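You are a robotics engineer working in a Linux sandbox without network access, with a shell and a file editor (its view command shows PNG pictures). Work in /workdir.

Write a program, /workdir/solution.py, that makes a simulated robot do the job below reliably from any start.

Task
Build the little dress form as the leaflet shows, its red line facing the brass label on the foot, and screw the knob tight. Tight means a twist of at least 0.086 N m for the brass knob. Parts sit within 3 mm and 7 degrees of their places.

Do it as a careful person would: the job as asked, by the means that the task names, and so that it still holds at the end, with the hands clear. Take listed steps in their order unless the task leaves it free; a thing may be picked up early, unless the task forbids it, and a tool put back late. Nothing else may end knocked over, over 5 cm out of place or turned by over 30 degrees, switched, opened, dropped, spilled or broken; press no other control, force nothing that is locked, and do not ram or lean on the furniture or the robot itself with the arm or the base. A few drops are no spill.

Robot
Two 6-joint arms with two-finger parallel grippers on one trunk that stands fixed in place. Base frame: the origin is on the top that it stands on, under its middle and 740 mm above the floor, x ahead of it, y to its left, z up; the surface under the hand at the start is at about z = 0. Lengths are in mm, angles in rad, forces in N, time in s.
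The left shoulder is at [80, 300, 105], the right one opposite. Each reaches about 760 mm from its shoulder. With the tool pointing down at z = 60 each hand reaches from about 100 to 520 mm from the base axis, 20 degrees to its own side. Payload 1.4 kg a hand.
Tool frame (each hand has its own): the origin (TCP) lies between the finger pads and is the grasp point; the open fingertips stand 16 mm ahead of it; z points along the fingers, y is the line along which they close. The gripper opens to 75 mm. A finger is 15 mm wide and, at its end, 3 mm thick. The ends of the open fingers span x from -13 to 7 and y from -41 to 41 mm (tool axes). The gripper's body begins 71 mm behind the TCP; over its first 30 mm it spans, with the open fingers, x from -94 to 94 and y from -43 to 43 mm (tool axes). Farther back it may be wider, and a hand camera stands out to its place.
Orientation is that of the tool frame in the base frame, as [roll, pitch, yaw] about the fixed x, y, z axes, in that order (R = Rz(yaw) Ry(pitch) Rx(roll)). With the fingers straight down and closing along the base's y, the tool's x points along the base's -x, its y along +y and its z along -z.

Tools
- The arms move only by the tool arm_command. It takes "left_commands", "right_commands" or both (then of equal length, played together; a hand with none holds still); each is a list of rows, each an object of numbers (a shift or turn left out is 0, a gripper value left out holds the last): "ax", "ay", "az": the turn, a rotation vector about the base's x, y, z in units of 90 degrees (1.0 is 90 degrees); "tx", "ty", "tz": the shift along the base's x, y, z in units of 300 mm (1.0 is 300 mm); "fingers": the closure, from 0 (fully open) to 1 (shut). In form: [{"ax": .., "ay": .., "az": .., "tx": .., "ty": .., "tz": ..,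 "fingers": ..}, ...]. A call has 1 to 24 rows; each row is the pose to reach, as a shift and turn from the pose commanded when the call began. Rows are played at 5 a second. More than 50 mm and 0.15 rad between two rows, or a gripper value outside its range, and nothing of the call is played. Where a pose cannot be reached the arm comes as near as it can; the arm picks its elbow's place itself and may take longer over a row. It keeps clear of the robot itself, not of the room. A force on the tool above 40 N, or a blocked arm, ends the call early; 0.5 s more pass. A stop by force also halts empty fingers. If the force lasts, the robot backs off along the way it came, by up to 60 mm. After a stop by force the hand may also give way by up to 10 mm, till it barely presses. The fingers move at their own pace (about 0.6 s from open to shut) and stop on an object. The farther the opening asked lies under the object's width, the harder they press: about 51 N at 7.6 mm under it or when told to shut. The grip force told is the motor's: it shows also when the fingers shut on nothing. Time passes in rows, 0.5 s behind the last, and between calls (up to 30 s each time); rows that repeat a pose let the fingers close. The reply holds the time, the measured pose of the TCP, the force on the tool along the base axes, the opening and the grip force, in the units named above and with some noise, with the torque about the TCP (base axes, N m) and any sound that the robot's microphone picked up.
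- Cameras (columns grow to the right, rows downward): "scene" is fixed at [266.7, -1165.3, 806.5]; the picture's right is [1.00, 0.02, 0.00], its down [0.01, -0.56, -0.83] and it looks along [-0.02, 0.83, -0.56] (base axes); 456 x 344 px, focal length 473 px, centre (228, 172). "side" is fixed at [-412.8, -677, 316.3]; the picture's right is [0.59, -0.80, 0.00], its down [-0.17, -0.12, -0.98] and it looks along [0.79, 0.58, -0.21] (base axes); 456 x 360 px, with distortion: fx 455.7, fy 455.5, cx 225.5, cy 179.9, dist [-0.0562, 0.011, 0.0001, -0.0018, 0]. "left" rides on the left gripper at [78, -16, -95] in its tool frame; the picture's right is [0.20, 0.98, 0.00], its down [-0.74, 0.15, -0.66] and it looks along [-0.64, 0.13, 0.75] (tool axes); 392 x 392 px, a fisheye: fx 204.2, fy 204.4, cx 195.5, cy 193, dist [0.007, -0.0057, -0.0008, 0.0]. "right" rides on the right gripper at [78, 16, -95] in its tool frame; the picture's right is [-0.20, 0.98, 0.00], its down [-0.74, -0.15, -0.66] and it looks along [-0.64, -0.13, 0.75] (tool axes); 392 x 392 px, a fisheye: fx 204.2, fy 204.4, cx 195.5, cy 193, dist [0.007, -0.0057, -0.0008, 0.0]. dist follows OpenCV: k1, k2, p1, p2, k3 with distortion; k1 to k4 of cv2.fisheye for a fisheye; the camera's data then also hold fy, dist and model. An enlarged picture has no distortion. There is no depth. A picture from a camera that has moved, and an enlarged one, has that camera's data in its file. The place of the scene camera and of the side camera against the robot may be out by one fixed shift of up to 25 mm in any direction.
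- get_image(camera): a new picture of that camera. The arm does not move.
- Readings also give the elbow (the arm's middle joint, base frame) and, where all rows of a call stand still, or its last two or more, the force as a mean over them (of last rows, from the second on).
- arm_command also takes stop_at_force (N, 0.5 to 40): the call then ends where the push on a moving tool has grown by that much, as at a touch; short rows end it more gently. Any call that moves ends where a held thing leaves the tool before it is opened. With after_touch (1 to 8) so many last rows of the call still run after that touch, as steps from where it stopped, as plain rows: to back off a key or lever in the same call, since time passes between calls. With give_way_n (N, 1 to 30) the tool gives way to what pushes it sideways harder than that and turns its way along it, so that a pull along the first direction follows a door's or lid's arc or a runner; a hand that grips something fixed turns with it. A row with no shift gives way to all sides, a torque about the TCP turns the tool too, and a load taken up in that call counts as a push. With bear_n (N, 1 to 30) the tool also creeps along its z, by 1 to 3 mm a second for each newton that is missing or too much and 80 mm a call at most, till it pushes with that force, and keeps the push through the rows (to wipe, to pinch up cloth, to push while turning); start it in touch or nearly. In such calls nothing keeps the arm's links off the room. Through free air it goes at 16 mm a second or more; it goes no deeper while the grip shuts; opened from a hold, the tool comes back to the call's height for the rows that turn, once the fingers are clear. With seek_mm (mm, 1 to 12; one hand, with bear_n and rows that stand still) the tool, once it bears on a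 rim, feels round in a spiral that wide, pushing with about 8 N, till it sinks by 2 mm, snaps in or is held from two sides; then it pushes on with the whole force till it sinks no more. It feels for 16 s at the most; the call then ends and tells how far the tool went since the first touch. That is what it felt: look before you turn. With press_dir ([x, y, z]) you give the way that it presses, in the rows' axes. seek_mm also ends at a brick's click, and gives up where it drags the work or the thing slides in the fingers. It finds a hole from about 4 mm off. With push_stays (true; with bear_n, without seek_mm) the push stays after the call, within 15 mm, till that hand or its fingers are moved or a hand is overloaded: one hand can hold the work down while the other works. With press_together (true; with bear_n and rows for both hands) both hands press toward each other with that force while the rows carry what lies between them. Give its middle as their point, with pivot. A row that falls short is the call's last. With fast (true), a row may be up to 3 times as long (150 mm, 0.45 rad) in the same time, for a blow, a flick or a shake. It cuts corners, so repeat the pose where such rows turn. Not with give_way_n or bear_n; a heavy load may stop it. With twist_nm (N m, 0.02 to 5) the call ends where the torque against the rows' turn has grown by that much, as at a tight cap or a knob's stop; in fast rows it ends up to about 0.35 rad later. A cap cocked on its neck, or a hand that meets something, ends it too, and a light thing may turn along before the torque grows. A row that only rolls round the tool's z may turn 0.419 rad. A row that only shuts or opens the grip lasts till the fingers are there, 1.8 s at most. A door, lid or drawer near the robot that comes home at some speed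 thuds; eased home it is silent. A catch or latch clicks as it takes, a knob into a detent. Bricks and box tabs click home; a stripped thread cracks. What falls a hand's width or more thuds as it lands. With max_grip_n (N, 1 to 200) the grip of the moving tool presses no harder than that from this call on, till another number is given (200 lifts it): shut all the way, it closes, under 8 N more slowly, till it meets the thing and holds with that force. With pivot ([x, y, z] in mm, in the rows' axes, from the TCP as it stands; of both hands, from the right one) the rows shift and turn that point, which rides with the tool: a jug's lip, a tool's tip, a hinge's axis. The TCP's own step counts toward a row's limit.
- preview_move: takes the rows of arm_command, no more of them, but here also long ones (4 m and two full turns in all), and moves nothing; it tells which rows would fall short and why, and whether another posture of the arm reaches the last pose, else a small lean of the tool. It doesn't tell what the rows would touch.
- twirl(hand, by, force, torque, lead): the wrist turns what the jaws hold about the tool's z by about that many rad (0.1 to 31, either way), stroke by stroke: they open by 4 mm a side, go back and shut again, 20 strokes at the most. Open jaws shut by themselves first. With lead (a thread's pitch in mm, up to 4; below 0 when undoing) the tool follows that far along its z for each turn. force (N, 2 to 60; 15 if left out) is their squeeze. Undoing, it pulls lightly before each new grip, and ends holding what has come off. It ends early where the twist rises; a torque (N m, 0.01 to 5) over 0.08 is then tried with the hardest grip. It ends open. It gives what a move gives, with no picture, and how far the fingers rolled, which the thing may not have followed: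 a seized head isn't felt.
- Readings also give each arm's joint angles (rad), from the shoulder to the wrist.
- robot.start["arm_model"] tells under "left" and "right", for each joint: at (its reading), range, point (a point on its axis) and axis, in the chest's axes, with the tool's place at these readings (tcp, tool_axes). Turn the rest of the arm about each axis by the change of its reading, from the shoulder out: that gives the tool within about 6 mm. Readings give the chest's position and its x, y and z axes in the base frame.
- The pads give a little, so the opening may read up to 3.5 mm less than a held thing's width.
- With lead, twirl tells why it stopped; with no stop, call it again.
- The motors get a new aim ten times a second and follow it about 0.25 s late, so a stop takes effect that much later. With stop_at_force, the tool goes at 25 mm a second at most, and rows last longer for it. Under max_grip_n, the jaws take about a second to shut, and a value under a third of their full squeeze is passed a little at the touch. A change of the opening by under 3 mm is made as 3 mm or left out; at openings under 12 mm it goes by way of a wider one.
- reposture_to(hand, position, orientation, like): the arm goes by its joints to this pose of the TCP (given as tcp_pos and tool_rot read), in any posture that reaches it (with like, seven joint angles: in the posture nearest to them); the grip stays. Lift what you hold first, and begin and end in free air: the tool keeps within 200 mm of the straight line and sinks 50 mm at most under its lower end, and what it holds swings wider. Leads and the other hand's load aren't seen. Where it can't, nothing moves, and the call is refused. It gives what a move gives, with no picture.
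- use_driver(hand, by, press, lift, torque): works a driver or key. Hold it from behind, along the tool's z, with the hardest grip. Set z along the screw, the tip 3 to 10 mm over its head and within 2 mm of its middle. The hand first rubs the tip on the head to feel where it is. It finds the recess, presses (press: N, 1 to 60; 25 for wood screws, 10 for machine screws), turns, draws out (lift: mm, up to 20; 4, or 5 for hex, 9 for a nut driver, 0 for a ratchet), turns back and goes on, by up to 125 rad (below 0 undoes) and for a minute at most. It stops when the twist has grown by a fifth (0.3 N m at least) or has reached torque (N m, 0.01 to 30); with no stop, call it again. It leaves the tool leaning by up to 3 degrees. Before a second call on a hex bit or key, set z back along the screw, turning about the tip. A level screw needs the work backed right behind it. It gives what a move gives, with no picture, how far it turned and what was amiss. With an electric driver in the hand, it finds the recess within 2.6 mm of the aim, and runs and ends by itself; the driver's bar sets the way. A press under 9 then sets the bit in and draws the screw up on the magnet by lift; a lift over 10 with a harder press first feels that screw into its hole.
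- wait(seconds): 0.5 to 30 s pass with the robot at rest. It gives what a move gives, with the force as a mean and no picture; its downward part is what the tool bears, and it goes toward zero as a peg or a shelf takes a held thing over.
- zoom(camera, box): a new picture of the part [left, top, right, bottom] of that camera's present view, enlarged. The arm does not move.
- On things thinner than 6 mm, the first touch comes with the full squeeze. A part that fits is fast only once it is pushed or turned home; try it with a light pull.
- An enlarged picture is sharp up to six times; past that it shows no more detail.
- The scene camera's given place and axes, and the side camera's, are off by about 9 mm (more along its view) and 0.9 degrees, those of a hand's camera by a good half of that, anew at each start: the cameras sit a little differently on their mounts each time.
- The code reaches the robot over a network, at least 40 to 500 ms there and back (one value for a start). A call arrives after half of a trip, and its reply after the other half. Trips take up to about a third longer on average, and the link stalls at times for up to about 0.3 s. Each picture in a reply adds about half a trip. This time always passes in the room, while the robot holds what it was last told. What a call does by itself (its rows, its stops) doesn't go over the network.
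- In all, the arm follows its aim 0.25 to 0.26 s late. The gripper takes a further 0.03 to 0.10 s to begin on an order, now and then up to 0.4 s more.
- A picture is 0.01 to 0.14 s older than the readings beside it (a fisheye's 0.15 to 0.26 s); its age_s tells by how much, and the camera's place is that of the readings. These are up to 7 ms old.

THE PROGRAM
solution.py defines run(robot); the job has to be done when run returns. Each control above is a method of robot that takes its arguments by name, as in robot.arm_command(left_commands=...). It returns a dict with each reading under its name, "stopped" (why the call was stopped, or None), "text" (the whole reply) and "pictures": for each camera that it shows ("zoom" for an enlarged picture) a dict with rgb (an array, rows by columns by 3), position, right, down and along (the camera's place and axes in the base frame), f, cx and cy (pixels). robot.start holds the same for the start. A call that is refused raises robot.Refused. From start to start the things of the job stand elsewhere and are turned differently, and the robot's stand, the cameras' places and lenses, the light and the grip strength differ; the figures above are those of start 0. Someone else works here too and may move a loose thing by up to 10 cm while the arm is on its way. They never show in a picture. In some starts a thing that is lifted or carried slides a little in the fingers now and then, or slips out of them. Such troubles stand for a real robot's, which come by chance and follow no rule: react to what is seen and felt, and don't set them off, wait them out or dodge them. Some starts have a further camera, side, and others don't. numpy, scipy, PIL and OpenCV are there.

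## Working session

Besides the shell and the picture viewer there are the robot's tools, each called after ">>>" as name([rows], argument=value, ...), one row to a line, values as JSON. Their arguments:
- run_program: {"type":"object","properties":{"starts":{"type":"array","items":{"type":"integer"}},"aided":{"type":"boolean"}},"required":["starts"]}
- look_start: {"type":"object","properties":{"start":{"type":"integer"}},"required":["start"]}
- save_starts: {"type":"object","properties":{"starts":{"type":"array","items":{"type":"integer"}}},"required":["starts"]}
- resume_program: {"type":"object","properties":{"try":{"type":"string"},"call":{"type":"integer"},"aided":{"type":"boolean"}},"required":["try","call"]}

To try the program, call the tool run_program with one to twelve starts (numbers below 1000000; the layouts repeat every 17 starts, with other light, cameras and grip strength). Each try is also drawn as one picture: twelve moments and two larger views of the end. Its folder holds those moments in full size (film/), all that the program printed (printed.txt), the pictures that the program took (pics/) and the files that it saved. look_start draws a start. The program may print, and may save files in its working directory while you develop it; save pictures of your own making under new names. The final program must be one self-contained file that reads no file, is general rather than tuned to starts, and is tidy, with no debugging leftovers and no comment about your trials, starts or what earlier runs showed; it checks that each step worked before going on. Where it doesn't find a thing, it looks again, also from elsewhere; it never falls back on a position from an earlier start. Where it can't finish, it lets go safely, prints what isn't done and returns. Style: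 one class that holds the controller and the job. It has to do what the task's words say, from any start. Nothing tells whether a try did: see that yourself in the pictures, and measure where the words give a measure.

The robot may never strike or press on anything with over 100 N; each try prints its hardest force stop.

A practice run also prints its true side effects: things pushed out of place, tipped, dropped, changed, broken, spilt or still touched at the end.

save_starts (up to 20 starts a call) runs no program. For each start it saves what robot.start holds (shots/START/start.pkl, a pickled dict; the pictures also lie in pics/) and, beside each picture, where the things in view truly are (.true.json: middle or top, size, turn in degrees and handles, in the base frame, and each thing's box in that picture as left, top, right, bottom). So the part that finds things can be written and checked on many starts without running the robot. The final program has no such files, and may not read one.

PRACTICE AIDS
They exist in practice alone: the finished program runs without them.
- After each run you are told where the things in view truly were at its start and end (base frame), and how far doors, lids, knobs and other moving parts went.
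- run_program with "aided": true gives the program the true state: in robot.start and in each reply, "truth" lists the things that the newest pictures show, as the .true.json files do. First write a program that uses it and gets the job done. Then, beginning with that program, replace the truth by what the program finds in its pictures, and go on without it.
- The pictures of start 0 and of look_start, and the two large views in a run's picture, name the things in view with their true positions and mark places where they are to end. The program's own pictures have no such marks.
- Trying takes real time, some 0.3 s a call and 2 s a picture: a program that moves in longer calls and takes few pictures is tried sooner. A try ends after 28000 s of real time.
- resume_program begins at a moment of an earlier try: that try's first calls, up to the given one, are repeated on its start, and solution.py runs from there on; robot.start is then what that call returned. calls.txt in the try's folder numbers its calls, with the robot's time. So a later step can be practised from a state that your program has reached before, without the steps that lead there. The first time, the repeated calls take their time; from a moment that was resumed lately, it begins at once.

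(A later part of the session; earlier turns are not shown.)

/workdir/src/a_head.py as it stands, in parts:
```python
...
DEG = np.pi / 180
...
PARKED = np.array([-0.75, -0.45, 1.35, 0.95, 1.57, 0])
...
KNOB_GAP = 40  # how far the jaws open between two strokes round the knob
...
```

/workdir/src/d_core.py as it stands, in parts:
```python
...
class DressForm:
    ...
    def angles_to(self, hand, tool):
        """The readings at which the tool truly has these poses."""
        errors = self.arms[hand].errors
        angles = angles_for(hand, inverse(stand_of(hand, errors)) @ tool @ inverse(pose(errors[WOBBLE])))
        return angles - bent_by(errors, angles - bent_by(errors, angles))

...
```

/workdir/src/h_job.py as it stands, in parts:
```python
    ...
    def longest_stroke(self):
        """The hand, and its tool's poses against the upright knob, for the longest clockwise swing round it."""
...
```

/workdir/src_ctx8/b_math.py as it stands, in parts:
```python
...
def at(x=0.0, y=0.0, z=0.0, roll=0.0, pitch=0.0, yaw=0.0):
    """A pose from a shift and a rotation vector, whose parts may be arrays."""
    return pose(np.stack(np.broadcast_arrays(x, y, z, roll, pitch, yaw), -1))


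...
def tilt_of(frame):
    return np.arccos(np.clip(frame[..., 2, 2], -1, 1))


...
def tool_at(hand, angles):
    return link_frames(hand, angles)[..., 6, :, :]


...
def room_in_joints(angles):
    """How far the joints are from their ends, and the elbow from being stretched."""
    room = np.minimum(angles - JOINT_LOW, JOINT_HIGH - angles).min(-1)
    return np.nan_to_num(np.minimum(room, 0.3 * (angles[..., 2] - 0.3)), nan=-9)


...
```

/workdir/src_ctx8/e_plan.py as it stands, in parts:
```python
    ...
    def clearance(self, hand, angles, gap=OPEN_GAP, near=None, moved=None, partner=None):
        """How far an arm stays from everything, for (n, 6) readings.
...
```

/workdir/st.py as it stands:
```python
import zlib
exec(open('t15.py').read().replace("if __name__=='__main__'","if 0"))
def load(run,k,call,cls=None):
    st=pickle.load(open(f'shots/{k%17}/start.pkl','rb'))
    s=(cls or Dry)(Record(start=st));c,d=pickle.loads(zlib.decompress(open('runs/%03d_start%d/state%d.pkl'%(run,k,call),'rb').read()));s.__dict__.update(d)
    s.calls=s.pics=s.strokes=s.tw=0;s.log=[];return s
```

View /workdir/v/a.png

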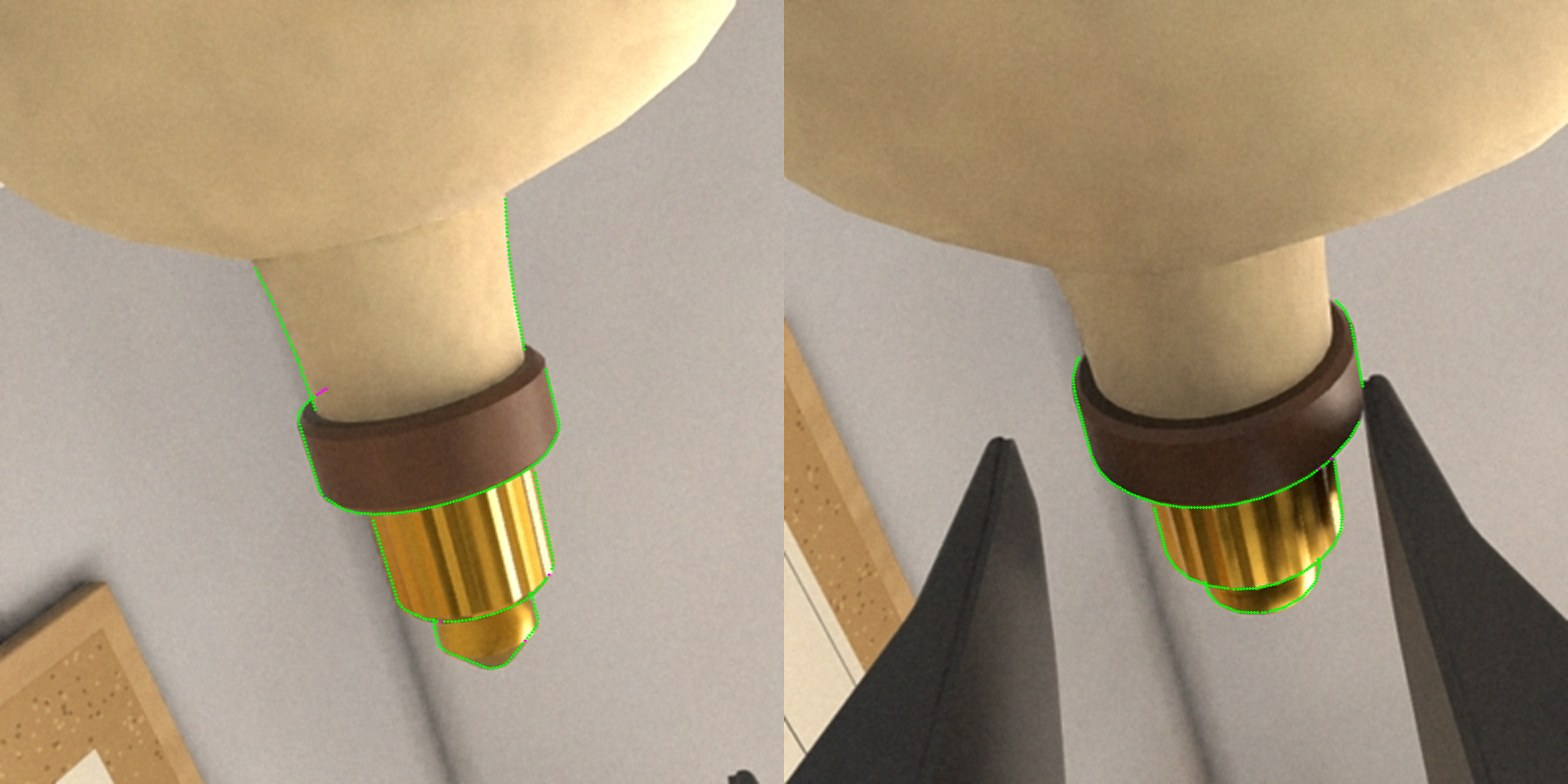

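```bash
cd /workdir; sed -n '/ screw /,/straighten/p' runs/052_start54/log.txt | grep -E '^ *p[0-9]' | head -12 | cut -c1-80; sed -n '/ screw /,/straighten/p' runs/052_start54/log.txt | grep -v -E '^ *p[0-9]| gap [0-9]' | cut -c1-110 | tail -8; sed -n '919,922p;955,958p' runs/052_start54/calls.txt | cut -c1-300; cat > t25.py <<'E'
from st import *
s=load(52,54,908);hand,tools=s.longest_stroke();print(hand,len(tools));K=at(*s.poses['knob'][:3,3])
q=s.angles_to(hand,K@tools);print(np.c_[q,room_in_joints(q),s.clearance(hand,q,KNOB_GAP,near=['shoulder','neck','disc'],moved='knob',partner=PARKED),tool_at(hand,q)[:,:3,3],tilt_of(tools)/DEG])
E
python t25.py
```

```text
        p247 r disc 0.99 neck 1.00 knob 0.99
        p248 r disc 1.00 neck 1.00 knob 0.98
        p249 l !disc 0.32 !neck 0.25 !knob 0.17
        p250 r disc 1.00 neck 1.00 knob 1.00
        p251 l !disc 0.34 !neck 0.53 ~knob 0.77
        p252 r disc 0.99 neck 1.00 knob 0.99
        p253 l !disc 0.20 !neck 0.61 ~knob 0.77
        p254 r disc 0.98 neck 1.00 knob 0.99
        p255 l !disc 0.26 !neck 0.59 knob 0.71
        p256 r disc 0.98 neck 1.00 knob 1.00
        p257 l !disc 0.39 !neck 0.42 knob 0.73
        p258 r disc 0.96 neck 1.00 knob 0.99
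  1806  STOPPED stopped in row 19 (right hand): the torque grew by the amount asked; the commanded pose is now
  1806  OUT OF REACH
  1807  swing False [0.09, 0.07, 0.14] [0.0, -0.3, -0.1] #1056
  1815  knob_gap 0.83 [217.9  187.28 281.51] 2
  1827  STOPPED stopped in row 19 (right hand): the torque grew by the amount asked; the commanded pose is now
  1827  OUT OF REACH
  1828  swing False [0.0, 0.04, 0.07] [0.1, -0.4, 0.6] #1065
  1834 straighten right #1068
919 1521.1 s arm_command
920 1526.1 s arm_command
921 1527.1 s reposture_to
922 1529.4 s arm_command
955 1599.6 s arm_command
956 1604.3 s arm_command
957 1605.3 s reposture_to
958 1607.6 s arm_command
right 19
[[  0.95   0.28   1.59  -0.35   0.44   0.09   0.39  23.88 222.61 185.38 306.92  90.  ]
 [  0.96   0.23   1.65  -0.36   0.54   0.08   0.41  23.96 221.93 185.12 307.31  90.  ]
 [  0.98   0.18   1.71  -0.37   0.65   0.08   0.42  24.05 221.22 184.92 307.71  90.  ]
 [  1.01   0.14   1.76  -0.37   0.76   0.08   0.44  24.13 220.48 184.78 308.1   90.  ]
 [  1.04   0.1    1.81  -0.37   0.88   0.08   0.45  24.12 219.74 184.7  308.46  90.  ]
 [  1.07   0.06   1.84  -0.37   1.     0.08   0.46  24.04 218.98 184.69 308.8   90.  ]
 [  1.11   0.03   1.87  -0.37   1.13   0.08   0.47  23.97 218.22 184.74 309.09  90.  ]
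 [  1.15   0.01   1.89  -0.37   1.25   0.08   0.48  23.9  217.46 184.85 309.33  90.  ]
 [  1.19  -0.     1.91  -0.37   1.38   0.08   0.48  23.83 216.71 185.03 309.5   90.  ]
 [  1.23  -0.01   1.91  -0.37   1.51   0.08   0.48  23.77 215.98 185.27 309.6   90.  ]
 [  1.28  -0.01   1.91  -0.37   1.65   0.08   0.48  23.72 215.26 185.57 309.61  90.  ]
 [  1.32  -0.     1.91  -0.36   1.78   0.08   0.48  23.68 214.58 185.93 309.55  90.  ]
 [  1.37   0.01   1.89  -0.36   1.91   0.08   0.48  23.64 213.93 186.35 309.41  90.  ]
 [  1.41   0.03   1.87  -0.36   2.03   0.08   0.47  23.61 213.31 186.82 309.21  90.  ]
 [  1.44   0.06   1.84  -0.35   2.16   0.08   0.46  23.58 212.74 187.33 308.94  90.  ]
 [  1.48   0.09   1.8   -0.35   2.28   0.08   0.45  23.57 212.22 187.89 308.64  90.  ]
 [  1.51   0.13   1.75  -0.34   2.4    0.08   0.44  23.56 211.75 188.49 308.29  90.  ]
 [  1.53   0.18   1.7   -0.33   2.51   0.09   0.42  23.56 211.33 189.13 307.93  90.  ]
 [  1.55   0.23   1.64  -0.31   2.62   0.09   0.4   23.56 210.98 189.8  307.56  90.  ]]
```

```bash
cd /workdir && wc -l src/*.py && cat src/h_job.py
```

```text
   128 src/a_head.py
   162 src/b_math.py
   238 src/c_shape.py
   378 src/d_core.py
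   306 src/e_plan.py
   233 src/f_find.py
   312 src/g_handle.py
   151 src/h_job.py
    10 src/z_run.py
  1918 total

    # ------------------------------------------------------------ screwing the knob

    def longest_stroke(self):
        """The hand, and its tool's poses against the upright knob, for the longest clockwise swing round it."""
        strokes = []
        for hand in SIDES:
            for tilt in (80, 70, 90):
                tools = at(z=GRIP['knob'][0]) @ pointing(np.arange(180, -180, -5) * DEG, tilt * DEG) @ at(z=-9)
                able = self.rate(hand, at(*self.poses['knob'][:3, 3]) @ tools, [-5, 5], KNOB_GAP,
                                 near=['shoulder', 'neck', 'disc'], moved='knob') > 0.5
                strokes += [(hand, tools[first:last]) for first, last in runs_of(able)]
        hand, tools = max(strokes, key=lambda stroke: len(stroke[1]), default=(None, ()))
        require(len(tools) > 11, 'neither hand can turn the knob')
        spare = max(2, (len(tools) - 19) // 2)
        return hand, tools[spare:-spare]

    def knob_gap(self, hands):
        """Measures the top of the stack; returns the gap under the knob."""
        for spread in (0.5, 2, 5):
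            for name in ORDER[-4:]:
                self.doubt(name, [spread, spread, spread / (1 if name == 'knob' else 10), 0.004, 0.004, 0.03])
            points = np.vstack([self.corners('knob'), self.corners('neck')])
            if any([all(self.look_at(hand, ['disc', 'neck', 'knob'], points)) for hand in hands]):
                return (inverse(self.poses['disc']) @ self.poses['knob'])[2, 3] - HEIGHT['disc']
        raise Unfinished('the knob is not seen on its stud')

    def swing(self, hand, tools, pace=30, **options):
        """Moves a tool through poses that are given against the knob."""
        return self.follow(hand, list(self.angles_to(hand, at(*self.poses['knob'][:3, 3]) @ tools)), pace, **options)

    def go_to_knob(self, hand, tool):
        self.set_jaws(hand, KNOB_GAP)
        self.park(self.other(hand))
        require(self.reach_for(hand, at(*self.poses['knob'][:3, 3]) @ tool), 'there is no way to the knob')
        self.knob_gap([hand])
        self.glide(hand, at(*self.poses['knob'][:3, 3]) @ tool)

    def screw(self, hand, tools):
        """Turns the knob stroke by stroke, until it is down on the disc and has twice resisted the twist."""
        knob, middle = at(*self.poses['knob'][:3, 3]), len(tools) // 2
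        self.go_to_knob(hand, tools[middle])
        hands = self.watch_from_aside(hand, knob[:3, 3], self.angles_to(hand, knob @ tools[::3]))
        lead = at(z=np.linspace(0, -0.3, len(tools)))
        reached, resisted = middle, 0
        for _ in range(900 // len(tools)):
            self.swing(hand, tools[reached::-1], 45)
            gap = self.knob_gap(hands)
            self.swing(hand, tools[:1], 4)
            self.set_jaws(hand, 0, 30)
            if self.swing(hand, lead @ tools, learn=0, twist_nm=TWIST) and self.reading[hand + '_wrist_torque'][2] < 0.18:
                reached, resisted = len(tools) - 1, 0
            else:
                turned = np.abs(self.angles_to(hand, knob @ tools) - self.arms[hand].angles).sum(1).argmin()
                reached, resisted = max(0, turned - 3), resisted + (gap < 1)
                self.swing(hand, tools[reached:turned + 1][::-1], learn=0)
            self.set_jaws(hand, KNOB_GAP)
            if resisted == 2:
                return self.swing(hand, tools[np.linspace(reached, middle, 5).astype(int)])
        raise Unfinished('the knob does not get tight')

    def inspect(self, hands):
        """Measures the whole stack from two sides; returns each keyed part's shift and turn against the foot."""
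        foot, sights = self.poses['foot'], []
        points = (foot @ at(z=[10, 120, 230]))[:, :3, 3]

        def shows_turns(toward):
            x, y = unit(toward[:, :2] @ foot[:2, :2]).T
            return (np.abs(x * y) * 2 + (y < -0.4) - np.abs(toward[:, 2] - 0.35)
                    - sum(3 * (toward @ sight) ** 2 for sight in sights))

        for hand in hands * 3:
            if len(sights) < 2 and self.take_view(hand, points, (5, 50), (220, 420), shows_turns):
                if not sights:
                    self.doubt('foot', on_table(foot, 1, 0.04))
                    for name in KEYED:
                        self.doubt(name, [1.5, 1.5, 0.05, 0.002, 0.002, 0.1])
                if all([all(self.look_at(hand, names)) for names in (['foot'], KEYED[:3], KEYED[3:5], KEYED[5:])]):
                    sights.append(unit(self.tool(hand, True)[0][:3, 3] - points[1]))
            self.park(hand)
        require(sights, 'the stack cannot be seen for the last check')
        frames = inverse(self.poses['foot']) @ [self.poses[name] for name in KEYED]
        return frames[:, :2, 3], wrapped(2 * yaw_of(frames)) / 2

    def straighten(self, hand, tool):
        """Screwing twists and shifts the stack by the play of its tenons; rocking the knob less and less takes that out."""
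        for allowed in (0.55, 0.6, 0.65, 0.7, 0.75, 0.8, 0.9, 0.9):
            self.back_off(hand)
            self.park(hand)
            shifts, turns = self.inspect([self.other(hand), hand])
            if max(np.hypot(*shifts.T).max() / OFF_PLACE, np.abs(turns).max() / OFF_LINE) < allowed:
                return
            self.go_to_knob(hand, tool)
            self.knob_gap([hand])
            self.swing(hand, tool[None], 4)
            self.set_jaws(hand, 0, 10)
            centred = at(*self.poses['foot'][:2, :2] @ -shifts[-1])
            stops = np.array([turns[-1], 13 * DEG, -9 * DEG, 4.5 * DEG, 0]) - turns[-1]
            for first, last in zip(stops, stops[1:]):
                self.swing(hand, centred @ at(yaw=np.linspace(first, last, 8)[1:]) @ tool, learn=0)
            self.set_jaws(hand, KNOB_GAP)
            self.swing(hand, centred @ at(yaw=np.linspace(stops[-1], 0, 5)) @ tool)
        raise Unfinished('the sections are not in line')

    # ------------------------------------------------------------ the job

    def advance(self, name):
        """Does the next step toward having a part on the stack, whatever became of the step before."""
        self.find_missing()
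        if self.holder:
            self.put_aside(*self.holder)
        elif self.seated(name):
            self.built.append(name)
        elif name in self.unread:
            self.examine(name)
        else:
            plan = self.plan(name)
            require(plan, f'neither hand can bring the {name} to the stack')
            if not self.pick(name, plan):
                return
            if plan.way == 'stack':
                self.put_on(name)
            elif plan.way == 'table':
                self.set_down(name, plan.place)
            else:
                self.hand_over(name)

    def build(self):
        if not self.poses:
            self.survey()
        steps_left = dict.fromkeys(ORDER, 24)
        while len(self.built) < len(ORDER):
            name = ORDER[len(self.built)]
            require(steps_left[name], f'the {name} does not go on')
            steps_left[name] -= 1
            self.advance(name)
        hand, tools = self.longest_stroke()
        self.screw(hand, tools)
        self.straighten(hand, tools[len(tools) // 2])

    def withdraw(self):
        """Sets down whatever is still held, and takes both hands out of the way."""
        for name in list(self.holder) * 4:
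            if name in self.holder:
                self.put_aside(name)
        for hand in SIDES:
            if hand not in self.holder.values():
                self.set_jaws(hand, opening(self.gap(hand)))
                if self.clearance(hand, self.arms[hand].angles[None], self.gap(hand))[0] < 20:
                    self.back_off(hand)
                self.park(hand)
```

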